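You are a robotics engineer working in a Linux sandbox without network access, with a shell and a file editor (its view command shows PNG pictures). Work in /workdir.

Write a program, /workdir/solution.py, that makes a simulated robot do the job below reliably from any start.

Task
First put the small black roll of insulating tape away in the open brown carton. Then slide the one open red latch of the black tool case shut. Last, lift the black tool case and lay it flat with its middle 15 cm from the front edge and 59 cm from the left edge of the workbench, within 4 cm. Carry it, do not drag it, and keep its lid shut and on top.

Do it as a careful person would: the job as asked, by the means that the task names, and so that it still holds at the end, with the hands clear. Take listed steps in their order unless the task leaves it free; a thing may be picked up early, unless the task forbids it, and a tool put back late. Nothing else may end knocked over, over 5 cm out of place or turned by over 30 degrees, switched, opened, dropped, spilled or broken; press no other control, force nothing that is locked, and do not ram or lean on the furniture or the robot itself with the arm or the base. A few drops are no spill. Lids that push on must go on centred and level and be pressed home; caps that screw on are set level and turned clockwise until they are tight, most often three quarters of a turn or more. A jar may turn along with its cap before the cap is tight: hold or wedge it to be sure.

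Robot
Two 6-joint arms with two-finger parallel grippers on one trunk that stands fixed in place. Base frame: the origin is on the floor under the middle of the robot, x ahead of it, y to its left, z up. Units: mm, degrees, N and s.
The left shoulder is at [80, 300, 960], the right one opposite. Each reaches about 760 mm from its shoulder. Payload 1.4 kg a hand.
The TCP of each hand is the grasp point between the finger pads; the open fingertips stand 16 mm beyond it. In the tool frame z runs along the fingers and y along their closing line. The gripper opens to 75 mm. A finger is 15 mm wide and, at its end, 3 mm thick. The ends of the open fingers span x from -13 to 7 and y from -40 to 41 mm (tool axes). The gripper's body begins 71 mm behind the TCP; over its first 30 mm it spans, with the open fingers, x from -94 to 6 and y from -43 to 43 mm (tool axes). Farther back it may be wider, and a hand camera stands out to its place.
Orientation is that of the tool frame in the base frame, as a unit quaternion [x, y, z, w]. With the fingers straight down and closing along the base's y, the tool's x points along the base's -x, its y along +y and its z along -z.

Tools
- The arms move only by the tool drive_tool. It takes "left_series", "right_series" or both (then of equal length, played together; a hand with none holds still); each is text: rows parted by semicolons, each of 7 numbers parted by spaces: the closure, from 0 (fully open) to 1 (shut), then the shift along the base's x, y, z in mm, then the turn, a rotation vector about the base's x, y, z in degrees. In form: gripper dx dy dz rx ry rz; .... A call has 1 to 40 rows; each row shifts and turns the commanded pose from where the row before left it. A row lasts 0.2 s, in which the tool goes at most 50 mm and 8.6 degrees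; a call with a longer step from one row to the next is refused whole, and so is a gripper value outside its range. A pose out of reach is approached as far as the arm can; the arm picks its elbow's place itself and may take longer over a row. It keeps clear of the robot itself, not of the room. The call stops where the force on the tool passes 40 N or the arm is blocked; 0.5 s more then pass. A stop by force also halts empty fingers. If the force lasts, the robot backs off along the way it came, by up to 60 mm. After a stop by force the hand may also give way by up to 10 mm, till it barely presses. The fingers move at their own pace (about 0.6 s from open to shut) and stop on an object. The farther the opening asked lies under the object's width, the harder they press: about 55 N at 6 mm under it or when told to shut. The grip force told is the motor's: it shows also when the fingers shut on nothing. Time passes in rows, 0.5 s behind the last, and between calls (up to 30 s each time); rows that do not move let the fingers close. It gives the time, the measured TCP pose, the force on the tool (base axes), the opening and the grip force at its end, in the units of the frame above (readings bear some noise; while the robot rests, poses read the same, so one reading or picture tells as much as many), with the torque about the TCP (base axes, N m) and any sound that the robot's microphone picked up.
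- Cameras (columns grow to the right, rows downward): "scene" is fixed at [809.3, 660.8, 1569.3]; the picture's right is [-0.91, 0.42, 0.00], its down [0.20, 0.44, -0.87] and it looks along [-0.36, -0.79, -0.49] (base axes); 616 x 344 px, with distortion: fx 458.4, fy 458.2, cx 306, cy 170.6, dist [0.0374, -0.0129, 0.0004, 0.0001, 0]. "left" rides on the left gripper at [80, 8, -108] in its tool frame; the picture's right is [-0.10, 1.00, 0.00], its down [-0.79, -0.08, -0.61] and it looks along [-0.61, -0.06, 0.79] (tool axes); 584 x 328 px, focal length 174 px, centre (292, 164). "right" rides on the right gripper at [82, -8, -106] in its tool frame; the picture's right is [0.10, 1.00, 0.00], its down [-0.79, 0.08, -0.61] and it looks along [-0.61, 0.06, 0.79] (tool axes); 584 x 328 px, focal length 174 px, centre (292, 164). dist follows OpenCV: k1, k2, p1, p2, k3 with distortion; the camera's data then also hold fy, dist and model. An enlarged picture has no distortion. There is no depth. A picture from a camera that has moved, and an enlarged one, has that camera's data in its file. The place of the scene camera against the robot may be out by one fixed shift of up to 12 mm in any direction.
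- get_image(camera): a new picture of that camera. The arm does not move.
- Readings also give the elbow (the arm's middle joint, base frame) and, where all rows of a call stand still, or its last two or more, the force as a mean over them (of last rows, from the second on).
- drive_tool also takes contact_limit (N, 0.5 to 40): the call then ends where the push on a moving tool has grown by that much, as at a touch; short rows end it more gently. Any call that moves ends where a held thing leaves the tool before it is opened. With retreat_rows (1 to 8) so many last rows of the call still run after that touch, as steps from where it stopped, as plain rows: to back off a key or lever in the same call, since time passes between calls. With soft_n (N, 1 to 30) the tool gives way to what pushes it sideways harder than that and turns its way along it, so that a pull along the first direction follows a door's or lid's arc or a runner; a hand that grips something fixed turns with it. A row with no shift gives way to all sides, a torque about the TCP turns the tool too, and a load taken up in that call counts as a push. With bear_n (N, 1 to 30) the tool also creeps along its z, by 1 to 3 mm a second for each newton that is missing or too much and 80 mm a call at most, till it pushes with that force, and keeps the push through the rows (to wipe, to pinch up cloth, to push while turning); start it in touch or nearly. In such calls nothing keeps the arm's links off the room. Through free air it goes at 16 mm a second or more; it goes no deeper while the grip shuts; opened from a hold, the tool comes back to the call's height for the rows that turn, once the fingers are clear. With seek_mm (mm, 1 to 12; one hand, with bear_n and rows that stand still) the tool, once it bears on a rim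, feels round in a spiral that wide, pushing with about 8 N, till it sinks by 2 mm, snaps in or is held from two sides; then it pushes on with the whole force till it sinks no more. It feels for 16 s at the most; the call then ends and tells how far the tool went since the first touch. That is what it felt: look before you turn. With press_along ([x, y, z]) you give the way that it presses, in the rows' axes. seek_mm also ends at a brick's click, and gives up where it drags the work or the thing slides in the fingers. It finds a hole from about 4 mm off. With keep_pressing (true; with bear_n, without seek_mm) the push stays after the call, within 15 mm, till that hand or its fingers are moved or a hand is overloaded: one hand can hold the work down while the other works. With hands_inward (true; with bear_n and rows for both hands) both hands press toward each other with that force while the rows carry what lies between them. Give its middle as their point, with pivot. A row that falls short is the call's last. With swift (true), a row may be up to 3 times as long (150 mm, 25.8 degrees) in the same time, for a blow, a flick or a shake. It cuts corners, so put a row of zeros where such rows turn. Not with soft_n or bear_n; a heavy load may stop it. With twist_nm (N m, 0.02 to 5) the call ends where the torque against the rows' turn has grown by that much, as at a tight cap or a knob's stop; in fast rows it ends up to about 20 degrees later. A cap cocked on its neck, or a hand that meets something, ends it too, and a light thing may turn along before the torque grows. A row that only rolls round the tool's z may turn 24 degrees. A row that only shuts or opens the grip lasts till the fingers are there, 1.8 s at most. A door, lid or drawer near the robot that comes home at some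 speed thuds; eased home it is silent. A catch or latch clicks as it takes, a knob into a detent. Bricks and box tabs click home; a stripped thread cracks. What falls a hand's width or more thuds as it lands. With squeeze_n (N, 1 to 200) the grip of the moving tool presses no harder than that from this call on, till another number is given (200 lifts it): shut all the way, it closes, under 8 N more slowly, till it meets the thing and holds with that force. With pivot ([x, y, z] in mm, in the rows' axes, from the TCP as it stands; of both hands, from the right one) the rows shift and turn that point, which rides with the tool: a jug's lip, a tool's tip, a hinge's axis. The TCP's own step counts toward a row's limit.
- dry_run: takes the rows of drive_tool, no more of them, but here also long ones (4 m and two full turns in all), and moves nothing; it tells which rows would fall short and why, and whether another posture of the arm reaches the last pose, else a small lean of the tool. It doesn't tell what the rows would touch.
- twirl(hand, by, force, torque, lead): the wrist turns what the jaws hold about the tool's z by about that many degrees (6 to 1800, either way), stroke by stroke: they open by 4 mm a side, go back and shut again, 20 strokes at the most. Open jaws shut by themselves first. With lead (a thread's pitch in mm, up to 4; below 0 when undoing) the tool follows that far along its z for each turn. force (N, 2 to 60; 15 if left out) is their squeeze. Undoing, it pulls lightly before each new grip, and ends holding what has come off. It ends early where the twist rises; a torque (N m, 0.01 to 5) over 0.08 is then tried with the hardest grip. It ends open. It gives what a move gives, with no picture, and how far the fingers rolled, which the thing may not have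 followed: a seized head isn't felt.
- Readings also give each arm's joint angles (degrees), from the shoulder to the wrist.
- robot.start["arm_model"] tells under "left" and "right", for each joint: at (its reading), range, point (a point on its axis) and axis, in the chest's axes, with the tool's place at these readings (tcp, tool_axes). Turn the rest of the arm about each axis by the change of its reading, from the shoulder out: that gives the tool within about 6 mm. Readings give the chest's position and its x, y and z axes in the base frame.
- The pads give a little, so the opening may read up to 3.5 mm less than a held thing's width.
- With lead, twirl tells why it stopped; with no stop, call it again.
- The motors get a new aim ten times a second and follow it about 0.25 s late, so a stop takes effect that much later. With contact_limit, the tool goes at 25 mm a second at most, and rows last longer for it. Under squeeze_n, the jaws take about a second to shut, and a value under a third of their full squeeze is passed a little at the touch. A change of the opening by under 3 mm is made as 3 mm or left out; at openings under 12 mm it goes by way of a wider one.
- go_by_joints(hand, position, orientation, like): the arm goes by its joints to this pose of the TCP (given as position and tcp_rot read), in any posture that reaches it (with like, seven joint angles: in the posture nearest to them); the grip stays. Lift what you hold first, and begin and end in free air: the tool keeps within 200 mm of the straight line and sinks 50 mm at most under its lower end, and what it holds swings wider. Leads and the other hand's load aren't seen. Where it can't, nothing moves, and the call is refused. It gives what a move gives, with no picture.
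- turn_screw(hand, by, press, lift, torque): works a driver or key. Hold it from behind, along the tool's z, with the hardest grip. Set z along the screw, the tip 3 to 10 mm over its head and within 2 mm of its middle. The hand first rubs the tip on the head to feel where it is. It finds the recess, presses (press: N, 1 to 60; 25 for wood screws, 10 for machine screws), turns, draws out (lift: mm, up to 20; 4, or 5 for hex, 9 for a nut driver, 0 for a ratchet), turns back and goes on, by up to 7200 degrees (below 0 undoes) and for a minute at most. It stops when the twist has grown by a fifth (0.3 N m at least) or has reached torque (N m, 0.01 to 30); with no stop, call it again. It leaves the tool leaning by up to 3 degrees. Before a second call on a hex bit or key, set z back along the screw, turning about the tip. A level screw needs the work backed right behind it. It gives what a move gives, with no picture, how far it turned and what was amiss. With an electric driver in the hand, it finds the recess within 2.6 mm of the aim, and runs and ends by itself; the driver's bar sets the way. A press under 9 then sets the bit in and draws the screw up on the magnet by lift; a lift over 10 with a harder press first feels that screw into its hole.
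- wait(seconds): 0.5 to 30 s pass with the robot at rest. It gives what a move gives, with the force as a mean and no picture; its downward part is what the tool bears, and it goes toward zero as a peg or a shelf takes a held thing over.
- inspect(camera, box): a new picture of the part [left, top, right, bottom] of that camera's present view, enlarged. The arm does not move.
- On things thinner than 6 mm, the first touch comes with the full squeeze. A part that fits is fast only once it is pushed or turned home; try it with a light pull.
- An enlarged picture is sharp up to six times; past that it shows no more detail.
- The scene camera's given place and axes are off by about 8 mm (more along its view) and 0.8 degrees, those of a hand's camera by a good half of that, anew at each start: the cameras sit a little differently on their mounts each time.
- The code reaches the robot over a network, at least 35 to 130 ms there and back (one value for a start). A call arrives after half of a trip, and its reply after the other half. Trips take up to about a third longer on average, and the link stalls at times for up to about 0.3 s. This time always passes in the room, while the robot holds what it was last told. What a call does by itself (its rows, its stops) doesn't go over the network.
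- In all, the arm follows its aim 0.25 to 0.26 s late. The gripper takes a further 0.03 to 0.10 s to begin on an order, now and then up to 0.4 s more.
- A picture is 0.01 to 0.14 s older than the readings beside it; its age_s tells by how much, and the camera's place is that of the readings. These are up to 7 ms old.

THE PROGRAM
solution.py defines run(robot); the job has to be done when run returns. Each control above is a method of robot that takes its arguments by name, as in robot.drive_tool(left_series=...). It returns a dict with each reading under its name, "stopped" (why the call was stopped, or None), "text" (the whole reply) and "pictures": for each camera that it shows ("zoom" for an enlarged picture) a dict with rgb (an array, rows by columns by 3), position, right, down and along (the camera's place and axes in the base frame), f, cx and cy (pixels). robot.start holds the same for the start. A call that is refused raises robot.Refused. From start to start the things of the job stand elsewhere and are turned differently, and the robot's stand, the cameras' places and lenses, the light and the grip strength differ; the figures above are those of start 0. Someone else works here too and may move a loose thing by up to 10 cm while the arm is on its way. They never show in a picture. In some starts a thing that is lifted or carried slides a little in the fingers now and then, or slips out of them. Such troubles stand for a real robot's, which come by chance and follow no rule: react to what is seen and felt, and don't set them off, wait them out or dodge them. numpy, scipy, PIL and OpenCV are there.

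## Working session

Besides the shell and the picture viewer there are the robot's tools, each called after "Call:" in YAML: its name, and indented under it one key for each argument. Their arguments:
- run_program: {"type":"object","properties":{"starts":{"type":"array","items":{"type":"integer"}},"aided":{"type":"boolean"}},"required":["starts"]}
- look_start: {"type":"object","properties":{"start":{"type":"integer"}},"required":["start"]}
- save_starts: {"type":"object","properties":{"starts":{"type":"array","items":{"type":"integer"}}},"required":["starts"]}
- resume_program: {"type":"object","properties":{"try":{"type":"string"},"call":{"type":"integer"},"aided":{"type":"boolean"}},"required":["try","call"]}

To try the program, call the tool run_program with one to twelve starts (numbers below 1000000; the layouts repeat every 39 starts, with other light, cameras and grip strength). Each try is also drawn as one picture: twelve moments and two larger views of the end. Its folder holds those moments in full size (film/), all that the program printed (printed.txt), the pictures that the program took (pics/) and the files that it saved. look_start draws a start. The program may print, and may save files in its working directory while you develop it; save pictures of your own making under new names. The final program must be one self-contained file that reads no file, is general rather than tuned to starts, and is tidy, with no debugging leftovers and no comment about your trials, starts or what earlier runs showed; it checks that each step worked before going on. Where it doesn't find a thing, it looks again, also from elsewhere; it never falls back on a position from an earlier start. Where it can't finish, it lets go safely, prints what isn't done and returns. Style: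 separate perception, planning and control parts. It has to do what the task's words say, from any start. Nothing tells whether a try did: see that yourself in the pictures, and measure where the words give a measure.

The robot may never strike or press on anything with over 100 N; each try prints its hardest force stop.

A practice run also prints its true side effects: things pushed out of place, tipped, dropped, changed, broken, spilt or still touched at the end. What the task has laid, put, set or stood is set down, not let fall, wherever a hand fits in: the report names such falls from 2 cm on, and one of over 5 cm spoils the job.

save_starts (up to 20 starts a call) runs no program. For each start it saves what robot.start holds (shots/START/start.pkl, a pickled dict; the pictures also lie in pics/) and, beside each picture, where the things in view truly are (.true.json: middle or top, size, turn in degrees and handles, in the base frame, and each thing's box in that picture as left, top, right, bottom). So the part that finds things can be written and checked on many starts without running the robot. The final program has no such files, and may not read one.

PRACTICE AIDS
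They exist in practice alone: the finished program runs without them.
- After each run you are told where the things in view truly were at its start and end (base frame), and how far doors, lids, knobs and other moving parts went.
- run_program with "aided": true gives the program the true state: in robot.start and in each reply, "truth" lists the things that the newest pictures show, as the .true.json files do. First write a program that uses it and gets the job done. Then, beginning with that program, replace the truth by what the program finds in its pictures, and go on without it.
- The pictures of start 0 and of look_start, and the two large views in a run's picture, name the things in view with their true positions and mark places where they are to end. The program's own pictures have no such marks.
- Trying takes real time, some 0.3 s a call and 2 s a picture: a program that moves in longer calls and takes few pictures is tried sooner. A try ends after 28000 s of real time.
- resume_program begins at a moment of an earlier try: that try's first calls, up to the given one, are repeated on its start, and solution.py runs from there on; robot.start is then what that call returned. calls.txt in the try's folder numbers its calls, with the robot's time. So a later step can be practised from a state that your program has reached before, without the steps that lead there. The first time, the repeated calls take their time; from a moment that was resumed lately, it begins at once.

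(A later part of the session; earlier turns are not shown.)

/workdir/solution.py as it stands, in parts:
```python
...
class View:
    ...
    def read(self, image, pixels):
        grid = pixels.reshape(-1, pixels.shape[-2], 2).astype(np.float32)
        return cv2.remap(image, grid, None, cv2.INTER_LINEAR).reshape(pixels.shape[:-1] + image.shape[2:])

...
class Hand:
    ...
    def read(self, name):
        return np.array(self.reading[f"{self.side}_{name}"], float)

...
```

Call:
run_program:
  starts: [141,142,143,144,146,147,148,149,150,151,152,153]

```text
start 141: the program ran to its end; ended at 307 s after 149 calls; force stops 0; side effects: none; picture: runs/067_start141/film.png
truly, at the start (base frame, mm): insulating tape roll middle [670.0, -370.0, 984.0], turned -90.0 degrees; small carton middle [454.0, 60.0, 934.0], turned -56.0 degrees; left case latch middle [561.0, -208.0, 938.0], slid to 26.0 (shut 0.0, open 26.0); tool case middle [663.0, -335.0, 919.0], turned -90.0 degrees; workbench top top [680.0, -610.0, 900.0], turned -90.0 degrees; brass spacer middle [453.0, 62.0, 914.0], turned -36.0 degrees; back carton flap middle [507.0, 96.0, 1001.0], turned to -0.0 degrees (shut -100.0, open 104.0); brass spacer middle [449.0, 31.0, 914.0], turned -16.0 degrees; right case latch middle [548.0, -439.0, 938.0], slid to 0.0 (shut 0.0, open 26.0); side carton flap middle [480.0, 21.0, 986.0], turned to 0.0 degrees (shut -130.0, open 80.0); cable scrap middle [622.0, 521.0, 904.0], turned -50.0 degrees; tool case lid middle [665.0, -335.0, 962.0], turned to -0.0 degrees (shut 0.0, open 175.0); cable scrap middle [683.0, 540.0, 904.0], turned -90.0 degrees; flux pen middle [641.0, -551.0, 910.0], turned 138.0 degrees; flux pen cap middle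 [636.0, -583.0, 910.0], turned 99.0 degrees; wired control panel middle [696.0, -33.0, 922.0], turned -90.0 degrees
truly, at the end (base frame, mm): insulating tape roll middle [442.0, 52.0, 932.0], turned -103.0 degrees; small carton middle [454.0, 60.0, 934.0], turned -56.0 degrees; left case latch middle [382.0, -233.0, 938.0], slid to 0.0 (shut 0.0, open 26.0); tool case middle [498.0, -336.0, 919.0], turned -89.0 degrees; workbench top top [680.0, -610.0, 900.0], turned -90.0 degrees; right case latch middle [385.0, -442.0, 938.0], slid to 0.0 (shut 0.0, open 26.0); tool case lid middle [500.0, -336.0, 962.0], turned to -0.0 degrees (shut 0.0, open 175.0); back carton flap middle [507.0, 96.0, 1001.0], turned to -0.0 degrees (shut -100.0, open 104.0); side carton flap middle [480.0, 21.0, 986.0], turned to 0.0 degrees (shut -130.0, open 80.0); cable scrap middle [622.0, 521.0, 904.0], turned -50.0 degrees; cable scrap middle [683.0, 540.0, 904.0], turned -90.0 degrees; flux pen middle [641.0, -551.0, 910.0], turned 138.0 degrees; flux pen cap middle [636.0, -583.0, 910.0], turned 99.0 degrees; wired control panel middle [696.0, -33.0, 922.0], turned -90.0 degrees
truly, parts that move: left case latch slides from 0 (shut) to 26 (open) mm: 26 at the start, -0 to 26 on the way, 0 at the end; back carton flap turns from -100 (shut) to 104 (open) degrees: -0 at the start, -0 to -0 on the way, -0 at the end; right case latch slides from 0 (shut) to 26 (open) mm: 0 at the start, 0 to 0 on the way, 0 at the end; side carton flap turns from -130 (shut) to 80 (open) degrees: 0 at the start, 0 to 0 on the way, 0 at the end; tool case lid turns from 0 (shut) to 175 (open) degrees: -0 at the start, -0 to -0 on the way, -0 at the end; lamp lower arm turns from -3 (shut) to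 45 (open) degrees: -0 at the start, -0 to -0 on the way, -0 at the end; lamp swivel turns from -100 (shut) to 5 (open) degrees: -0 at the start, -0 to -0 on the way, -0 at the end; lamp upper arm turns from -30 (shut) to 50 (open) degrees: -0 at the start, -0 to -0 on the way, -0 at the end
Setback: the tape is not where it was.
Done.

start 142: the program ran to its end; ended at 334 s after 160 calls; force stops 0; side effects: none; picture: runs/067_start142/film.png
truly, at the start (base frame, mm): insulating tape roll middle [670.0, -420.0, 984.0], turned -90.0 degrees; small carton middle [483.0, -44.0, 934.0], turned 123.0 degrees; left case latch middle [561.0, -258.0, 938.0], slid to 26.0 (shut 0.0, open 26.0); tool case middle [663.0, -385.0, 919.0], turned -90.0 degrees; workbench top top [680.0, -660.0, 900.0], turned -90.0 degrees; back carton flap middle [429.0, -79.0, 1001.0], turned to -0.0 degrees (shut -100.0, open 104.0); cable scrap middle [622.0, 471.0, 904.0], turned -50.0 degrees; right case latch middle [548.0, -489.0, 938.0], slid to 0.0 (shut 0.0, open 26.0); brass spacer middle [513.0, -54.0, 914.0], turned 123.0 degrees; side carton flap middle [457.0, -5.0, 986.0], turned to 0.0 degrees (shut -130.0, open 80.0); brass spacer middle [488.0, -15.0, 914.0], turned 163.0 degrees; cable scrap middle [683.0, 490.0, 904.0], turned -90.0 degrees; tool case lid middle [665.0, -385.0, 962.0], turned to -0.0 degrees (shut 0.0, open 175.0); wired control panel middle [696.0, -83.0, 922.0], turned -90.0 degrees; flux pen middle [641.0, -601.0, 910.0], turned 138.0 degrees
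truly, at the end (base frame, mm): insulating tape roll middle [501.0, -37.0, 932.0], turned -134.0 degrees; small carton middle [483.0, -44.0, 934.0], turned 123.0 degrees; left case latch middle [389.0, -279.0, 938.0], slid to 0.0 (shut 0.0, open 26.0); tool case middle [506.0, -380.0, 919.0], turned -89.0 degrees; workbench top top [680.0, -660.0, 900.0], turned -90.0 degrees; right case latch middle [394.0, -487.0, 938.0], slid to 0.0 (shut 0.0, open 26.0); tool case lid middle [508.0, -380.0, 962.0], turned to -0.0 degrees (shut 0.0, open 175.0); cable scrap middle [622.0, 471.0, 904.0], turned -50.0 degrees; side carton flap middle [457.0, -5.0, 986.0], turned to 0.0 degrees (shut -130.0, open 80.0); back carton flap middle [429.0, -79.0, 1001.0], turned to -0.0 degrees (shut -100.0, open 104.0); cable scrap middle [683.0, 490.0, 904.0], turned -90.0 degrees; flux pen middle [641.0, -601.0, 910.0], turned 138.0 degrees
truly, parts that move: left case latch slides from 0 (shut) to 26 (open) mm: 26 at the start, -0 to 26 on the way, 0 at the end; back carton flap turns from -100 (shut) to 104 (open) degrees: -0 at the start, -0 to -0 on the way, -0 at the end; right case latch slides from 0 (shut) to 26 (open) mm: 0 at the start, 0 to 0 on the way, 0 at the end; side carton flap turns from -130 (shut) to 80 (open) degrees: 0 at the start, 0 to 0 on the way, 0 at the end; tool case lid turns from 0 (shut) to 175 (open) degrees: -0 at the start, -0 to -0 on the way, -0 at the end; lamp upper arm turns from -30 (shut) to 50 (open) degrees: -0 at the start, -0 to -0 on the way, -0 at the end; lamp lower arm turns from -3 (shut) to 45 (open) degrees: -0 at the start, -0 to -0 on the way, -0 at the end; lamp swivel turns from -100 (shut) to 5 (open) degrees: -0 at the start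, -0 to -0 on the way, -0 at the end
Setback: the wrist bends no further.
Done.

start 143: the program ran to its end; ended at 365 s after 171 calls; force stops 0; side effects: none; picture: runs/067_start143/film.png
truly, at the start (base frame, mm): insulating tape roll middle [670.0, -370.0, 984.0], turned -90.0 degrees; small carton middle [477.0, 57.0, 934.0], turned 102.0 degrees; left case latch middle [561.0, -208.0, 938.0], slid to 26.0 (shut 0.0, open 26.0); tool case middle [663.0, -335.0, 919.0], turned -90.0 degrees; workbench top top [680.0, -610.0, 900.0], turned -90.0 degrees; side carton flap middle [467.0, 103.0, 986.0], turned to 0.0 degrees (shut -130.0, open 80.0); brass spacer middle [477.0, 55.0, 914.0], turned 122.0 degrees; back carton flap middle [414.0, 44.0, 1001.0], turned to -0.0 degrees (shut -100.0, open 104.0); brass spacer middle [502.0, 37.0, 914.0], turned 102.0 degrees; right case latch middle [548.0, -439.0, 938.0], slid to 0.0 (shut 0.0, open 26.0); cable scrap middle [622.0, 521.0, 904.0], turned -50.0 degrees; tool case lid middle [665.0, -335.0, 962.0], turned to -0.0 degrees (shut 0.0, open 175.0); cable scrap middle [683.0, 540.0, 904.0], turned -90.0 degrees; flux pen middle [641.0, -551.0, 910.0], turned 138.0 degrees; flux pen cap middle [636.0, -583.0, 910.0], turned 99.0 degrees; wired control panel middle [696.0, -33.0, 922.0], turned -90.0 degrees
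truly, at the end (base frame, mm): insulating tape roll middle [505.0, 54.0, 925.0], turned 8.0 degrees; small carton middle [477.0, 57.0, 934.0], turned 102.0 degrees; left case latch middle [373.0, -237.0, 938.0], slid to 0.0 (shut 0.0, open 26.0); tool case middle [486.0, -344.0, 919.0], turned -91.0 degrees; workbench top top [680.0, -610.0, 900.0], turned -90.0 degrees; tool case lid middle [488.0, -344.0, 962.0], turned to -0.0 degrees (shut 0.0, open 175.0); side carton flap middle [467.0, 103.0, 986.0], turned to 0.0 degrees (shut -130.0, open 80.0); brass spacer middle [477.0, 55.0, 914.0], turned 122.0 degrees; back carton flap middle [414.0, 44.0, 1001.0], turned to -0.0 degrees (shut -100.0, open 104.0); brass spacer middle [502.0, 36.0, 914.0], turned 102.0 degrees; cable scrap middle [622.0, 521.0, 904.0], turned -50.0 degrees; flux pen middle [641.0, -551.0, 910.0], turned 138.0 degrees; cable scrap middle [683.0, 540.0, 904.0], turned -90.0 degrees; lamp upper arm middle [830.0, -341.0, 1316.0], turned to -0.0 degrees (shut -30.0, open 50.0); cordless drill middle [800.0, -547.0, 1040.0], turned -123.0 degrees; flux pen cap middle [636.0, -583.0, 910.0], turned 99.0 degrees
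truly, parts that move: left case latch slides from 0 (shut) to 26 (open) mm: 26 at the start, -0 to 26 on the way, 0 at the end; side carton flap turns from -130 (shut) to 80 (open) degrees: 0 at the start, 0 to 0 on the way, 0 at the end; back carton flap turns from -100 (shut) to 104 (open) degrees: -0 at the start, -0 to -0 on the way, -0 at the end; right case latch slides from 0 (shut) to 26 (open) mm: 0 at the start, 0 to 0 on the way, 0 at the end; tool case lid turns from 0 (shut) to 175 (open) degrees: -0 at the start, -0 to 0.2 on the way, -0 at the end; lamp upper arm turns from -30 (shut) to 50 (open) degrees: -0 at the start, -0 to -0 on the way, -0 at the end; lamp lower arm turns from -3 (shut) to 45 (open) degrees: -0 at the start, -0 to -0 on the way, -0 at the end; lamp swivel turns from -100 (shut) to 5 (open) degrees: -0 at the start, -0 to -0 on the way, -0 at the end
Setback: the case sags in the fingers.
Done.

start 144: the program ran to its end; ended at 280 s after 135 calls; force stops 0; side effects: none; picture: runs/067_start144/film.png
truly, at the start (base frame, mm): insulating tape roll middle [620.0, -470.0, 984.0], turned -90.0 degrees; small carton middle [444.0, -12.0, 934.0], turned 101.0 degrees; left case latch middle [511.0, -308.0, 938.0], slid to 26.0 (shut 0.0, open 26.0); tool case middle [613.0, -435.0, 919.0], turned -90.0 degrees; workbench top top [630.0, -710.0, 900.0], turned -90.0 degrees; right case latch middle [498.0, -539.0, 938.0], slid to 0.0 (shut 0.0, open 26.0); side carton flap middle [435.0, 34.0, 986.0], turned to 0.0 degrees (shut -130.0, open 80.0); back carton flap middle [381.0, -24.0, 1001.0], turned to -0.0 degrees (shut -100.0, open 104.0); brass spacer middle [444.0, -14.0, 914.0], turned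 121.0 degrees; tool case lid middle [615.0, -435.0, 962.0], turned to -0.0 degrees (shut 0.0, open 175.0); brass spacer middle [468.0, -33.0, 914.0], turned 101.0 degrees; flux pen middle [591.0, -651.0, 910.0], turned 138.0 degrees; flux pen cap middle [586.0, -683.0, 910.0], turned 99.0 degrees
truly, at the end (base frame, mm): insulating tape roll middle [461.0, -13.0, 932.0], turned 26.0 degrees; small carton middle [444.0, -12.0, 934.0], turned 101.0 degrees; left case latch middle [329.0, -334.0, 938.0], slid to 0.0 (shut 0.0, open 26.0); tool case middle [448.0, -434.0, 919.0], turned -88.0 degrees; workbench top top [630.0, -710.0, 900.0], turned -90.0 degrees; tool case lid middle [449.0, -434.0, 962.0], turned to -0.0 degrees (shut 0.0, open 175.0); right case latch middle [336.0, -542.0, 938.0], slid to 0.0 (shut 0.0, open 26.0); side carton flap middle [435.0, 34.0, 986.0], turned to 0.0 degrees (shut -130.0, open 80.0); cable scrap middle [572.0, 421.0, 904.0], turned -50.0 degrees; back carton flap middle [381.0, -24.0, 1001.0], turned to -0.0 degrees (shut -100.0, open 104.0); cable scrap middle [633.0, 440.0, 904.0], turned -90.0 degrees; flux pen middle [591.0, -651.0, 910.0], turned 138.0 degrees
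truly, parts that move: left case latch slides from 0 (shut) to 26 (open) mm: 26 at the start, -0 to 26 on the way, 0 at the end; right case latch slides from 0 (shut) to 26 (open) mm: 0 at the start, 0 to 0 on the way, 0 at the end; side carton flap turns from -130 (shut) to 80 (open) degrees: 0 at the start, 0 to 0 on the way, 0 at the end; back carton flap turns from -100 (shut) to 104 (open) degrees: -0 at the start, -0 to -0 on the way, -0 at the end; tool case lid turns from 0 (shut) to 175 (open) degrees: -0 at the start, -0 to -0 on the way, -0 at the end; lamp swivel turns from -100 (shut) to 5 (open) degrees: -0 at the start, -0 to -0 on the way, -0 at the end; lamp lower arm turns from -3 (shut) to 45 (open) degrees: -0 at the start, -0 to -0 on the way, -0 at the end; lamp upper arm turns from -30 (shut) to 50 (open) degrees: -0 at the start, -0 to -0 on the way, -0 at the end
Done.

start 146: the program ran to its end; ended at 318 s after 157 calls; force stops 0; side effects: none; picture: runs/067_start146/film.png
truly, at the start (base frame, mm): insulating tape roll middle [720.0, -370.0, 984.0], turned -90.0 degrees; small carton middle [449.0, -27.0, 934.0], turned 174.0 degrees; left case latch middle [611.0, -208.0, 938.0], slid to 26.0 (shut 0.0, open 26.0); tool case middle [713.0, -335.0, 919.0], turned -90.0 degrees; workbench top top [730.0, -610.0, 900.0], turned -90.0 degrees; back carton flap middle [442.0, -91.0, 1001.0], turned to -0.0 degrees (shut -100.0, open 104.0); side carton flap middle [402.0, -22.0, 986.0], turned to 0.0 degrees (shut -130.0, open 80.0); right case latch middle [598.0, -439.0, 938.0], slid to 0.0 (shut 0.0, open 26.0); cable scrap middle [672.0, 521.0, 904.0], turned -50.0 degrees; cable scrap middle [733.0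, 540.0, 904.0], turned -90.0 degrees; tool case lid middle [715.0, -335.0, 962.0], turned to -0.0 degrees (shut 0.0, open 175.0)
truly, at the end (base frame, mm): insulating tape roll middle [453.0, -9.0, 932.0], turned -86.0 degrees; small carton middle [449.0, -27.0, 934.0], turned 174.0 degrees; left case latch middle [445.0, -238.0, 938.0], slid to 0.0 (shut 0.0, open 26.0); tool case middle [557.0, -345.0, 919.0], turned -91.0 degrees; workbench top top [730.0, -610.0, 900.0], turned -90.0 degrees; tool case lid middle [559.0, -345.0, 962.0], turned to -0.0 degrees (shut 0.0, open 175.0); right case latch middle [439.0, -447.0, 938.0], slid to 0.0 (shut 0.0, open 26.0); back carton flap middle [442.0, -91.0, 1001.0], turned to -0.0 degrees (shut -100.0, open 104.0); brass spacer middle [430.0, -5.0, 914.0], turned -146.0 degrees; side carton flap middle [402.0, -22.0, 986.0], turned to 0.0 degrees (shut -130.0, open 80.0); cable scrap middle [672.0, 521.0, 904.0], turned -50.0 degrees; cable scrap middle [733.0, 540.0, 904.0], turned -90.0 degrees; flux pen middle [691.0, -551.0, 910.0], turned 138.0 degrees; flux pen cap middle [686.0, -583.0, 910.0], turned 99.0 degrees
truly, parts that move: left case latch slides from 0 (shut) to 26 (open) mm: 26 at the start, -0 to 26 on the way, 0 at the end; back carton flap turns from -100 (shut) to 104 (open) degrees: -0 at the start, -0 to -0 on the way, -0 at the end; side carton flap turns from -130 (shut) to 80 (open) degrees: 0 at the start, 0 to 0 on the way, 0 at the end; right case latch slides from 0 (shut) to 26 (open) mm: 0 at the start, 0 to 0 on the way, 0 at the end; tool case lid turns from 0 (shut) to 175 (open) degrees: -0 at the start, -0 to 0.2 on the way, -0 at the end; lamp upper arm turns from -30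 (shut) to 50 (open) degrees: -0 at the start, -0 to -0 on the way, -0 at the end; lamp lower arm turns from -3 (shut) to 45 (open) degrees: -0 at the start, -0 to -0 on the way, -0 at the end; lamp swivel turns from -100 (shut) to 5 (open) degrees: -0 at the start, -0 to -0 on the way, -0 at the end
Done.

start 147: the program ran to its end; ended at 277 s after 133 calls; force stops 0; side effects: none; picture: runs/067_start147/film.png
truly, at the start (base frame, mm): insulating tape roll middle [670.0, -420.0, 984.0], turned -90.0 degrees; small carton middle [435.0, -19.0, 934.0], turned 119.0 degrees; left case latch middle [561.0, -258.0, 938.0], slid to 26.0 (shut 0.0, open 26.0); tool case middle [663.0, -385.0, 919.0], turned -90.0 degrees; workbench top top [680.0, -660.0, 900.0], turned -90.0 degrees; cable scrap middle [622.0, 471.0, 904.0], turned -50.0 degrees; back carton flap middle [379.0, -50.0, 1001.0], turned to -0.0 degrees (shut -100.0, open 104.0); side carton flap middle [412.0, 22.0, 986.0], turned to 0.0 degrees (shut -130.0, open 80.0); right case latch middle [548.0, -489.0, 938.0], slid to 0.0 (shut 0.0, open 26.0); brass spacer middle [465.0, -31.0, 914.0], turned 119.0 degrees; cable scrap middle [683.0, 490.0, 904.0], turned -90.0 degrees; tool case lid middle [665.0, -385.0, 962.0], turned to -0.0 degrees (shut 0.0, open 175.0); wired control panel middle [696.0, -83.0, 922.0], turned -90.0 degrees; flux pen middle [641.0, -601.0, 910.0], turned 138.0 degrees
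truly, at the end (base frame, mm): insulating tape roll middle [447.0, -15.0, 932.0], turned 31.0 degrees; small carton middle [435.0, -19.0, 934.0], turned 119.0 degrees; left case latch middle [385.0, -285.0, 938.0], slid to 0.0 (shut 0.0, open 26.0); tool case middle [501.0, -388.0, 919.0], turned -89.0 degrees; workbench top top [680.0, -660.0, 900.0], turned -90.0 degrees; tool case lid middle [503.0, -388.0, 962.0], turned to -0.0 degrees (shut 0.0, open 175.0); right case latch middle [388.0, -493.0, 938.0], slid to 0.0 (shut 0.0, open 26.0); cable scrap middle [622.0, 471.0, 904.0], turned -50.0 degrees; side carton flap middle [412.0, 22.0, 986.0], turned to 0.0 degrees (shut -130.0, open 80.0); back carton flap middle [379.0, -50.0, 1001.0], turned to -0.0 degrees (shut -100.0, open 104.0); flux pen middle [641.0, -601.0, 910.0], turned 138.0 degrees; flux pen cap middle [636.0, -633.0, 910.0], turned 99.0 degrees
truly, parts that move: left case latch slides from 0 (shut) to 26 (open) mm: 26 at the start, -0 to 26 on the way, 0 at the end; back carton flap turns from -100 (shut) to 104 (open) degrees: -0 at the start, -0 to -0 on the way, -0 at the end; side carton flap turns from -130 (shut) to 80 (open) degrees: 0 at the start, 0 to 0 on the way, 0 at the end; right case latch slides from 0 (shut) to 26 (open) mm: 0 at the start, 0 to 0 on the way, 0 at the end; tool case lid turns from 0 (shut) to 175 (open) degrees: -0 at the start, -0 to -0 on the way, -0 at the end; lamp upper arm turns from -30 (shut) to 50 (open) degrees: -0 at the start, -0 to -0 on the way, -0 at the end; left battery release tab slides from 0 (shut) to 3 (open) mm: -0 at the start, -0 to -0 on the way, -0 at the end; right battery release tab slides from 0 (shut) to 3 (open) mm: -0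 at the start, -0 to -0 on the way, -0 at the end
Done.

start 148: the program ran to its end; ended at 296 s after 144 calls; force stops 0; side effects: none; picture: runs/067_start148/film.png
truly, at the start (base frame, mm): insulating tape roll middle [670.0, -370.0, 984.0], turned -90.0 degrees; small carton middle [509.0, -9.0, 934.0], turned 163.0 degrees; left case latch middle [561.0, -208.0, 938.0], slid to 26.0 (shut 0.0, open 26.0); tool case middle [663.0, -335.0, 919.0], turned -90.0 degrees; workbench top top [680.0, -610.0, 900.0], turned -90.0 degrees; right case latch middle [548.0, -439.0, 938.0], slid to 0.0 (shut 0.0, open 26.0); cable scrap middle [622.0, 521.0, 904.0], turned -50.0 degrees; back carton flap middle [491.0, -71.0, 1001.0], turned to -0.0 degrees (shut -100.0, open 104.0); side carton flap middle [464.0, 4.0, 986.0], turned to 0.0 degrees (shut -130.0, open 80.0); tool case lid middle [665.0, -335.0, 962.0], turned to -0.0 degrees (shut 0.0, open 175.0); cable scrap middle [683.0, 540.0, 904.0], turned -90.0 degrees; flux pen middle [641.0, -551.0, 910.0], turned 138.0 degrees; flux pen cap middle [636.0, -583.0, 910.0], turned 99.0 degrees; wired control panel middle [696.0, -33.0, 922.0], turned -90.0 degrees
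truly, at the end (base frame, mm): insulating tape roll middle [514.0, 10.0, 932.0], turned -89.0 degrees; small carton middle [509.0, -9.0, 934.0], turned 163.0 degrees; left case latch middle [390.0, -239.0, 938.0], slid to 0.0 (shut 0.0, open 26.0); tool case middle [505.0, -344.0, 919.0], turned -90.0 degrees; workbench top top [680.0, -610.0, 900.0], turned -90.0 degrees; right case latch middle [389.0, -447.0, 938.0], slid to 0.0 (shut 0.0, open 26.0); tool case lid middle [506.0, -344.0, 962.0], turned to -0.0 degrees (shut 0.0, open 175.0); cable scrap middle [622.0, 521.0, 904.0], turned -50.0 degrees; side carton flap middle [464.0, 4.0, 986.0], turned to 0.0 degrees (shut -130.0, open 80.0); back carton flap middle [491.0, -71.0, 1001.0], turned to -0.0 degrees (shut -100.0, open 104.0); flux pen middle [641.0, -551.0, 910.0], turned 138.0 degrees; flux pen cap middle [636.0, -583.0, 910.0], turned 99.0 degrees; wired control panel middle [696.0, -33.0, 922.0], turned -90.0 degrees
truly, parts that move: left case latch slides from 0 (shut) to 26 (open) mm: 26 at the start, -0 to 26 on the way, 0 at the end; right case latch slides from 0 (shut) to 26 (open) mm: 0 at the start, 0 to 0 on the way, 0 at the end; back carton flap turns from -100 (shut) to 104 (open) degrees: -0 at the start, -0 to -0 on the way, -0 at the end; side carton flap turns from -130 (shut) to 80 (open) degrees: 0 at the start, 0 to 0 on the way, 0 at the end; tool case lid turns from 0 (shut) to 175 (open) degrees: -0 at the start, -0 to -0 on the way, -0 at the end; lamp upper arm turns from -30 (shut) to 50 (open) degrees: -0 at the start, -0 to -0 on the way, -0 at the end; drill trigger slides from 0 (shut) to 8 (open) mm: -0 at the start, -0 to -0 on the way, -0 at the end; left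 battery release tab slides from 0 (shut) to 3 (open) mm: -0 at the start, -0 to -0 on the way, -0 at the end
Done.

start 149: the program ran to its end; ended at 342 s after 154 calls; force stops 0; side effects: none; picture: runs/067_start149/film.png
truly, at the start (base frame, mm): insulating tape roll middle [670.0, -420.0, 984.0], turned -90.0 degrees; small carton middle [394.0, -148.0, 934.0], turned 85.0 degrees; left case latch middle [561.0, -258.0, 938.0], slid to 26.0 (shut 0.0, open 26.0); tool case middle [663.0, -385.0, 919.0], turned -90.0 degrees; workbench top top [680.0, -660.0, 900.0], turned -90.0 degrees; back carton flap middle [330.0, -143.0, 1001.0], turned to -0.0 degrees (shut -100.0, open 104.0); side carton flap middle [398.0, -101.0, 986.0], turned to 0.0 degrees (shut -130.0, open 80.0); cable scrap middle [622.0, 471.0, 904.0], turned -50.0 degrees; right case latch middle [548.0, -489.0, 938.0], slid to 0.0 (shut 0.0, open 26.0); cable scrap middle [683.0, 490.0, 904.0], turned -90.0 degrees; tool case lid middle [665.0, -385.0, 962.0], turned to -0.0 degrees (shut 0.0, open 175.0); wired control panel middle [696.0, -83.0, 922.0], turned -90.0 degrees; flux pen middle [641.0, -601.0, 910.0], turned 138.0 degrees
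truly, at the end (base frame, mm): insulating tape roll middle [413.0, -153.0, 932.0], turned 1.0 degrees; small carton middle [394.0, -148.0, 934.0], turned 85.0 degrees; left case latch middle [377.0, -300.0, 938.0], slid to 0.0 (shut 0.0, open 26.0); tool case middle [500.0, -396.0, 919.0], turned -86.0 degrees; workbench top top [680.0, -660.0, 900.0], turned -90.0 degrees; tool case lid middle [502.0, -395.0, 962.0], turned to -0.0 degrees (shut 0.0, open 175.0); right case latch middle [393.0, -508.0, 938.0], slid to 0.0 (shut 0.0, open 26.0); cable scrap middle [622.0, 471.0, 904.0], turned -50.0 degrees; side carton flap middle [398.0, -101.0, 986.0], turned to 0.0 degrees (shut -130.0, open 80.0); cable scrap middle [683.0, 490.0, 904.0], turned -90.0 degrees; brass spacer middle [416.0, -129.0, 914.0], turned 125.0 degrees; flux pen middle [641.0, -601.0, 910.0], turned 138.0 degrees; flux pen cap middle [636.0, -633.0, 910.0], turned 99.0 degrees
truly, parts that move: left case latch slides from 0 (shut) to 26 (open) mm: 26 at the start, -0 to 26 on the way, 0 at the end; back carton flap turns from -100 (shut) to 104 (open) degrees: -0 at the start, -0 to -0 on the way, -0 at the end; side carton flap turns from -130 (shut) to 80 (open) degrees: 0 at the start, 0 to 0 on the way, 0 at the end; right case latch slides from 0 (shut) to 26 (open) mm: 0 at the start, 0 to 0 on the way, 0 at the end; tool case lid turns from 0 (shut) to 175 (open) degrees: -0 at the start, -0 to -0 on the way, -0 at the end; lamp upper arm turns from -30 (shut) to 50 (open) degrees: -0 at the start, -0 to -0 on the way, -0 at the end; lamp lower arm turns from -3 (shut) to 45 (open) degrees: -0 at the start, -0 to -0 on the way, -0 at the end; lamp swivel turns from -100 (shut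) to 5 (open) degrees: -0 at the start, -0 to -0 on the way, -0 at the end
Done.

start 150: the program ran to its end; ended at 381 s after 183 calls; force stops 0; side effects: none; picture: runs/067_start150/film.png
truly, at the start (base frame, mm): insulating tape roll middle [720.0, -370.0, 984.0], turned -90.0 degrees; small carton middle [475.0, -68.0, 934.0], turned 67.0 degrees; left case latch middle [611.0, -208.0, 938.0], slid to 26.0 (shut 0.0, open 26.0); tool case middle [713.0, -335.0, 919.0], turned -90.0 degrees; workbench top top [730.0, -610.0, 900.0], turned -90.0 degrees; back carton flap middle [415.0, -43.0, 1001.0], turned to -0.0 degrees (shut -100.0, open 104.0); right case latch middle [598.0, -439.0, 938.0], slid to 0.0 (shut 0.0, open 26.0); side carton flap middle [493.0, -25.0, 986.0], turned to 0.0 degrees (shut -130.0, open 80.0); cable scrap middle [672.0, 521.0, 904.0], turned -50.0 degrees; cable scrap middle [733.0, 540.0, 904.0], turned -90.0 degrees; tool case lid middle [715.0, -335.0, 962.0], turned to -0.0 degrees (shut 0.0, open 175.0)
truly, at the end (base frame, mm): insulating tape roll middle [488.0, -80.0, 932.0], turned -22.0 degrees; small carton middle [475.0, -68.0, 934.0], turned 67.0 degrees; left case latch middle [426.0, -231.0, 938.0], slid to 0.0 (shut 0.0, open 26.0); tool case middle [542.0, -334.0, 919.0], turned -89.0 degrees; workbench top top [730.0, -610.0, 900.0], turned -90.0 degrees; tool case lid middle [544.0, -334.0, 962.0], turned to -0.0 degrees (shut 0.0, open 175.0); side carton flap middle [493.0, -25.0, 986.0], turned to 0.0 degrees (shut -130.0, open 80.0); cable scrap middle [672.0, 521.0, 904.0], turned -50.0 degrees; back carton flap middle [415.0, -43.0, 1001.0], turned to -0.0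 degrees (shut -100.0, open 104.0); flux pen middle [691.0, -551.0, 910.0], turned 138.0 degrees; flux pen cap middle [686.0, -583.0, 910.0], turned 99.0 degrees; lamp upper arm middle [880.0, -341.0, 1316.0], turned to -0.0 degrees (shut -30.0, open 50.0); cordless drill middle [850.0, -547.0, 1040.0], turned -123.0 degrees; magnifier lamp head middle [756.0, -582.0, 1403.0], turned to -0.0 degrees (shut -40.0, open 40.0); drill trigger middle [858.0, -560.0, 1055.0], slid to -0.0 (shut 0.0, open 8.0); ball bearing middle [730.0, -636.0, 905.0], turned -90.0 degrees
truly, parts that move: left case latch slides from 0 (shut) to 26 (open) mm: 26 at the start, 0 to 26 on the way, 0 at the end; back carton flap turns from -100 (shut) to 104 (open) degrees: -0 at the start, -0 to -0 on the way, -0 at the end; right case latch slides from 0 (shut) to 26 (open) mm: 0 at the start, 0 to 0 on the way, 0 at the end; side carton flap turns from -130 (shut) to 80 (open) degrees: 0 at the start, 0 to 0 on the way, 0 at the end; tool case lid turns from 0 (shut) to 175 (open) degrees: -0 at the start, -0 to -0 on the way, -0 at the end; lamp upper arm turns from -30 (shut) to 50 (open) degrees: -0 at the start, -0 to -0 on the way, -0 at the end; drill trigger slides from 0 (shut) to 8 (open) mm: -0 at the start, -0 to -0 on the way, -0 at the end; left battery release tab slides from 0 (shut) to 3 (open) mm: -0 at the start, -0 to -0 on the way, -0 at the end
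Setback: the case sags in the fingers.
Done.

start 151: the program ran to its end; ended at 300 s after 139 calls; force stops 0; side effects: none; picture: runs/067_start151/film.png
truly, at the start (base frame, mm): insulating tape roll middle [670.0, -420.0, 984.0], turned -90.0 degrees; small carton middle [435.0, -149.0, 934.0], turned 113.0 degrees; left case latch middle [561.0, -258.0, 938.0], slid to 26.0 (shut 0.0, open 26.0); tool case middle [663.0, -385.0, 919.0], turned -90.0 degrees; workbench top top [680.0, -660.0, 900.0], turned -90.0 degrees; back carton flap middle [376.0, -174.0, 1001.0], turned to -0.0 degrees (shut -100.0, open 104.0); brass spacer middle [436.0, -151.0, 914.0], turned 133.0 degrees; side carton flap middle [417.0, -106.0, 986.0], turned to 0.0 degrees (shut -130.0, open 80.0); cable scrap middle [622.0, 471.0, 904.0], turned -50.0 degrees; right case latch middle [548.0, -489.0, 938.0], slid to 0.0 (shut 0.0, open 26.0); cable scrap middle [683.0, 490.0, 904.0], turned -90.0 degrees; tool case lid middle [665.0, -385.0, 962.0], turned to -0.0 degrees (shut 0.0, open 175.0); wired control panel middle [696.0, -83.0, 922.0], turned -90.0 degrees; flux pen middle [641.0, -601.0, 910.0], turned 138.0 degrees
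truly, at the end (base frame, mm): insulating tape roll middle [452.0, -145.0, 932.0], turned -154.0 degrees; small carton middle [435.0, -149.0, 934.0], turned 113.0 degrees; left case latch middle [367.0, -306.0, 938.0], slid to 0.0 (shut 0.0, open 26.0); tool case middle [494.0, -395.0, 919.0], turned -83.0 degrees; workbench top top [680.0, -660.0, 900.0], turned -90.0 degrees; tool case lid middle [496.0, -395.0, 962.0], turned to -0.0 degrees (shut 0.0, open 175.0); right case latch middle [394.0, -513.0, 938.0], slid to 0.0 (shut 0.0, open 26.0); back carton flap middle [376.0, -174.0, 1001.0], turned to -0.0 degrees (shut -100.0, open 104.0); cable scrap middle [622.0, 471.0, 904.0], turned -50.0 degrees; side carton flap middle [417.0, -106.0, 986.0], turned to 0.0 degrees (shut -130.0, open 80.0); brass spacer middle [463.0, -164.0, 914.0], turned 113.0 degrees; flux pen middle [641.0, -601.0, 910.0], turned 138.0 degrees; flux pen cap middle [636.0, -633.0, 910.0], turned 99.0 degrees
truly, parts that move: left case latch slides from 0 (shut) to 26 (open) mm: 26 at the start, -0 to 26 on the way, 0 at the end; back carton flap turns from -100 (shut) to 104 (open) degrees: -0 at the start, -0 to -0 on the way, -0 at the end; side carton flap turns from -130 (shut) to 80 (open) degrees: 0 at the start, 0 to 0 on the way, 0 at the end; right case latch slides from 0 (shut) to 26 (open) mm: 0 at the start, 0 to 0 on the way, 0 at the end; tool case lid turns from 0 (shut) to 175 (open) degrees: -0 at the start, -0 to -0 on the way, -0 at the end; lamp upper arm turns from -30 (shut) to 50 (open) degrees: -0 at the start, -0 to -0 on the way, -0 at the end; lamp lower arm turns from -3 (shut) to 45 (open) degrees: -0 at the start, -0 to -0 on the way, -0 at the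 end; lamp swivel turns from -100 (shut) to 5 (open) degrees: -0 at the start, -0 to -0 on the way, -0 at the end
Setback: the tape is not where it was.
Done.

start 152: the program ran to its end; ended at 286 s after 131 calls; force stops 0; side effects: none; picture: runs/067_start152/film.png
truly, at the start (base frame, mm): insulating tape roll middle [670.0, -420.0, 984.0], turned -90.0 degrees; small carton middle [420.0, -92.0, 934.0], turned -152.0 degrees; left case latch middle [561.0, -258.0, 938.0], slid to 26.0 (shut 0.0, open 26.0); tool case middle [663.0, -385.0, 919.0], turned -90.0 degrees; workbench top top [680.0, -660.0, 900.0], turned -90.0 degrees; side carton flap middle [379.0, -114.0, 986.0], turned to 0.0 degrees (shut -130.0, open 80.0); back carton flap middle [450.0, -149.0, 1001.0], turned to -0.0 degrees (shut -100.0, open 104.0); brass spacer middle [422.0, -91.0, 914.0], turned -132.0 degrees; cable scrap middle [622.0, 471.0, 904.0], turned -50.0 degrees; right case latch middle [548.0, -489.0, 938.0], slid to 0.0 (shut 0.0, open 26.0); cable scrap middle [683.0, 490.0, 904.0], turned -90.0 degrees; tool case lid middle [665.0, -385.0, 962.0], turned to -0.0 degrees (shut 0.0, open 175.0); wired control panel middle [696.0, -83.0, 922.0], turned -90.0 degrees; flux pen middle [641.0, -601.0, 910.0], turned 138.0 degrees
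truly, at the end (base frame, mm): insulating tape roll middle [415.0, -78.0, 932.0], turned -58.0 degrees; small carton middle [420.0, -92.0, 934.0], turned -152.0 degrees; left case latch middle [372.0, -291.0, 938.0], slid to 0.0 (shut 0.0, open 26.0); tool case middle [491.0, -390.0, 919.0], turned -87.0 degrees; workbench top top [680.0, -660.0, 900.0], turned -90.0 degrees; tool case lid middle [493.0, -390.0, 962.0], turned to -0.0 degrees (shut 0.0, open 175.0); right case latch middle [381.0, -499.0, 938.0], slid to 0.0 (shut 0.0, open 26.0); cable scrap middle [622.0, 471.0, 904.0], turned -50.0 degrees; back carton flap middle [450.0, -149.0, 1001.0], turned to -0.0 degrees (shut -100.0, open 104.0); side carton flap middle [379.0, -114.0, 986.0], turned to 0.0 degrees (shut -130.0, open 80.0); cable scrap middle [683.0, 490.0, 904.0], turned -90.0 degrees; flux pen middle [641.0, -601.0, 910.0], turned 138.0 degrees
truly, parts that move: left case latch slides from 0 (shut) to 26 (open) mm: 26 at the start, -0 to 26 on the way, 0 at the end; side carton flap turns from -130 (shut) to 80 (open) degrees: 0 at the start, 0 to 0 on the way, 0 at the end; back carton flap turns from -100 (shut) to 104 (open) degrees: -0 at the start, -0 to -0 on the way, -0 at the end; right case latch slides from 0 (shut) to 26 (open) mm: 0 at the start, 0 to 0 on the way, 0 at the end; tool case lid turns from 0 (shut) to 175 (open) degrees: -0 at the start, -0 to -0 on the way, -0 at the end; lamp upper arm turns from -30 (shut) to 50 (open) degrees: -0 at the start, -0 to -0 on the way, -0 at the end; lamp lower arm turns from -3 (shut) to 45 (open) degrees: -0 at the start, -0 to -0 on the way, -0 at the end; lamp swivel turns from -100 (shut) to 5 (open) degrees: -0 at the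 start, -0 to -0 on the way, -0 at the end
Done.

start 153: the program ran to its end; ended at 354 s after 163 calls; force stops 0; side effects: none; picture: runs/067_start153/film.png
truly, at the start (base frame, mm): insulating tape roll middle [670.0, -420.0, 984.0], turned -90.0 degrees; small carton middle [512.0, -78.0, 934.0], turned 126.0 degrees; left case latch middle [561.0, -258.0, 938.0], slid to 26.0 (shut 0.0, open 26.0); tool case middle [663.0, -385.0, 919.0], turned -90.0 degrees; workbench top top [680.0, -660.0, 900.0], turned -90.0 degrees; back carton flap middle [459.0, -115.0, 1001.0], turned to -0.0 degrees (shut -100.0, open 104.0); cable scrap middle [622.0, 471.0, 904.0], turned -50.0 degrees; right case latch middle [548.0, -489.0, 938.0], slid to 0.0 (shut 0.0, open 26.0); brass spacer middle [543.0, -87.0, 914.0], turned 126.0 degrees; brass spacer middle [516.0, -49.0, 914.0], turned 166.0 degrees; side carton flap middle [485.0, -40.0, 986.0], turned to 0.0 degrees (shut -130.0, open 80.0); cable scrap middle [683.0, 490.0, 904.0], turned -90.0 degrees; tool case lid middle [665.0, -385.0, 962.0], turned to -0.0 degrees (shut 0.0, open 175.0); wired control panel middle [696.0, -83.0, 922.0], turned -90.0 degrees; flux pen middle [641.0, -601.0, 910.0], turned 138.0 degrees
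truly, at the end (base frame, mm): insulating tape roll middle [521.0, -67.0, 932.0], turned -38.0 degrees; small carton middle [512.0, -78.0, 934.0], turned 126.0 degrees; left case latch middle [378.0, -283.0, 938.0], slid to 0.0 (shut 0.0, open 26.0); tool case middle [489.0, -392.0, 919.0], turned -92.0 degrees; workbench top top [680.0, -660.0, 900.0], turned -90.0 degrees; tool case lid middle [491.0, -392.0, 962.0], turned to -0.0 degrees (shut 0.0, open 175.0); right case latch middle [370.0, -492.0, 938.0], slid to 0.0 (shut 0.0, open 26.0); cable scrap middle [622.0, 471.0, 904.0], turned -50.0 degrees; back carton flap middle [459.0, -115.0, 1001.0], turned to -0.0 degrees (shut -100.0, open 104.0); cable scrap middle [683.0, 490.0, 904.0], turned -90.0 degrees; flux pen middle [641.0, -601.0, 910.0], turned 138.0 degrees; side carton flap middle [485.0, -40.0, 986.0], turned to 0.0 degrees (shut -130.0, open 80.0); lamp upper arm middle [830.0, -391.0, 1316.0], turned to -0.0 degrees (shut -30.0, open 50.0); flux pen cap middle [636.0, -633.0, 910.0], turned 99.0 degrees; cordless drill middle [800.0, -597.0, 1040.0], turned -123.0 degrees; magnifier lamp head middle [706.0, -632.0, 1403.0], turned to -0.0 degrees (shut -40.0, open 40.0)
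truly, parts that move: left case latch slides from 0 (shut) to 26 (open) mm: 26 at the start, -0 to 26 on the way, 0 at the end; back carton flap turns from -100 (shut) to 104 (open) degrees: -0 at the start, -0 to -0 on the way, -0 at the end; right case latch slides from 0 (shut) to 26 (open) mm: 0 at the start, 0 to 0 on the way, 0 at the end; side carton flap turns from -130 (shut) to 80 (open) degrees: 0 at the start, 0 to 0 on the way, 0 at the end; tool case lid turns from 0 (shut) to 175 (open) degrees: -0 at the start, -0 to -0 on the way, -0 at the end; lamp lower arm turns from -3 (shut) to 45 (open) degrees: -0 at the start, -0 to -0 on the way, -0 at the end; lamp swivel turns from -100 (shut) to 5 (open) degrees: -0 at the start, -0 to -0 on the way, -0 at the end; lamp upper arm turns from -30 (shut) to 50 (open) degrees: -0 at the start, -0 to -0 on the way, -0 at the end
Setback: the case sags in the fingers.
Done.
```

View /workdir/runs/067_start143/film.png

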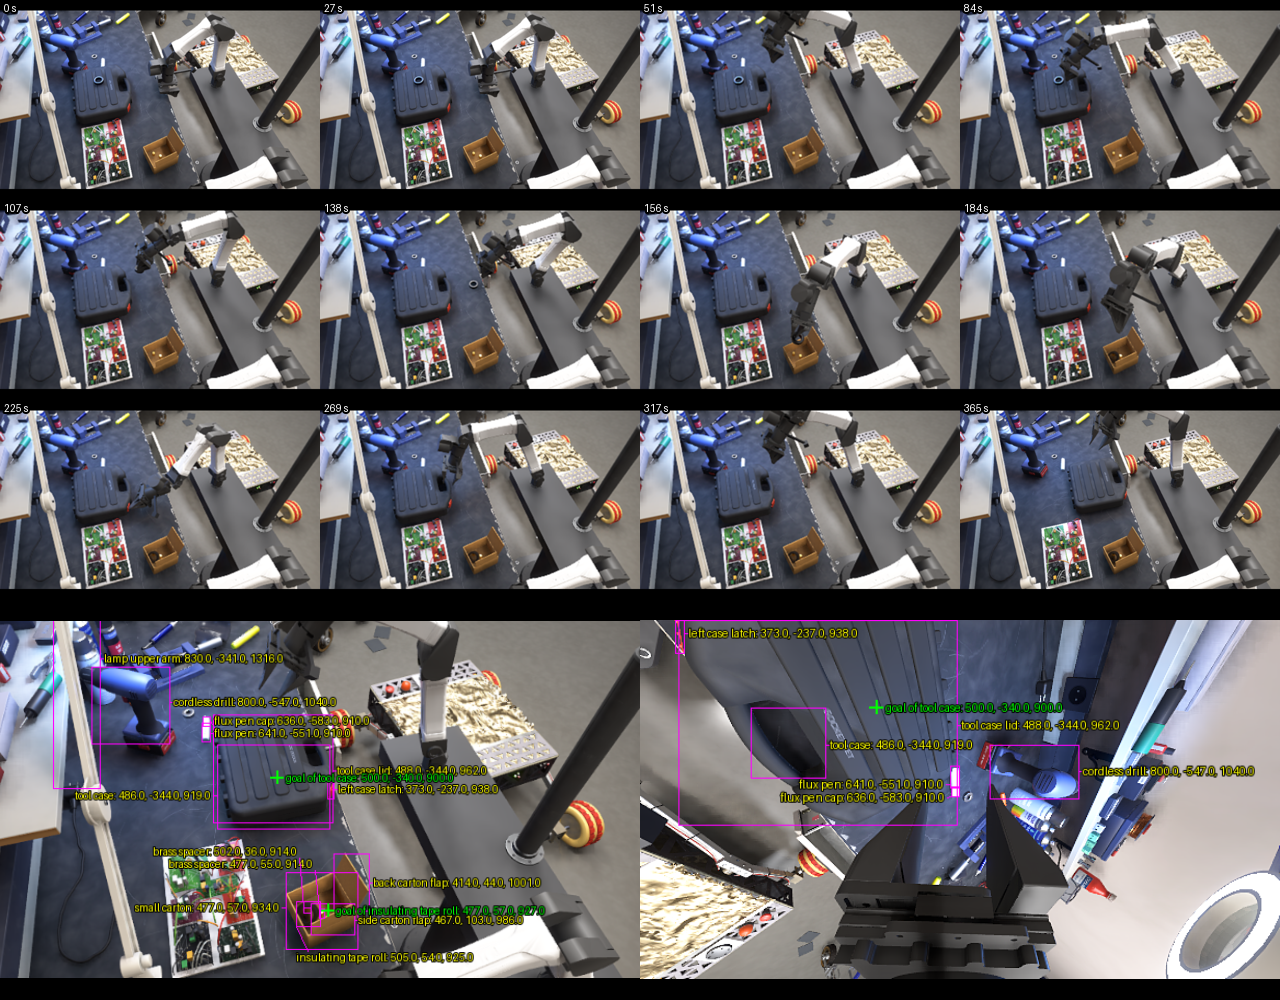

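```bash
cd /workdir; cp solution.py dev/final_067.py; cmp solution.py runs/067_start153/solution.py && echo same; grep -nE "open\(|pickle|truth|VERBOSE|time\.sleep|start [0-9]|trial|TODO" solution.py; grep -n "print(" solution.py; python3 - <<'E'
import ast,re
s=open('/workdir/solution.py').read(); t=ast.parse(s)
names=[n.name for n in ast.walk(t) if isinstance(n,(ast.FunctionDef,ast.ClassDef))]+[x.id for n in t.body if isinstance(n,ast.Assign) for g in n.targets for x in ast.walk(g) if isinstance(x,ast.Name)]
print('unused:',[n for n in set(names) if not n.startswith('__') and len(re.findall(r'\b'+n+r'\b',s))<2])
E
for s in 143 150 153; do echo "== $s"; awk '{printf "%s%s ", $1,substr($4,1,1)}' runs/067_start$s/calls.txt | tr ' ' '\n' | tail -60 | tr '\n' ' '; echo; done
```

```text
same
204:def white_print(view):
1294:            print(f"Setback: {trouble}.")
1713:            print("Not done:", "; ".join(words for _, words in STEPS[index:]))
1715:    print("Done.")
unused: []
== 143
112d 113i 114d 115d 116i 117d 118d 119d 120d 121d 122d 123d 124g 125d 126d 127g 128d 129d 130d 131d 132d 133d 134i 135d 136d 137i 138d 139d 140i 141d 142d 143d 144d 145d 146g 147d 148d 149g 150d 151g 152d 153g 154d 155g 156d 157g 158d 159g 160d 161g 162d 163g 164d 165g 166d 167d 168d 169d 170d 171i 
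== 150
124i 125d 126d 127d 128d 129d 130d 131d 132g 133d 134d 135g 136d 137g 138d 139d 140d 141d 142d 143i 144d 145d 146i 147d 148d 149i 150d 151d 152d 153d 154d 155d 156d 157g 158d 159d 160g 161d 162g 163d 164g 165d 166g 167d 168g 169d 170g 171d 172g 173d 174g 175d 176g 177d 178d 179d 180d 181d 182d 183i 
== 153
104d 105i 106d 107d 108d 109d 110d 111g 112d 113d 114g 115d 116g 117d 118g 119d 120d 121d 122d 123d 124d 125d 126i 127d 128d 129i 130d 131d 132i 133d 134d 135d 136d 137d 138d 139g 140d 141d 142g 143d 144g 145d 146g 147d 148g 149d 150g 151d 152g 153d 154g 155d 156g 157d 158d 159d 160d 161d 162d 163i 
```

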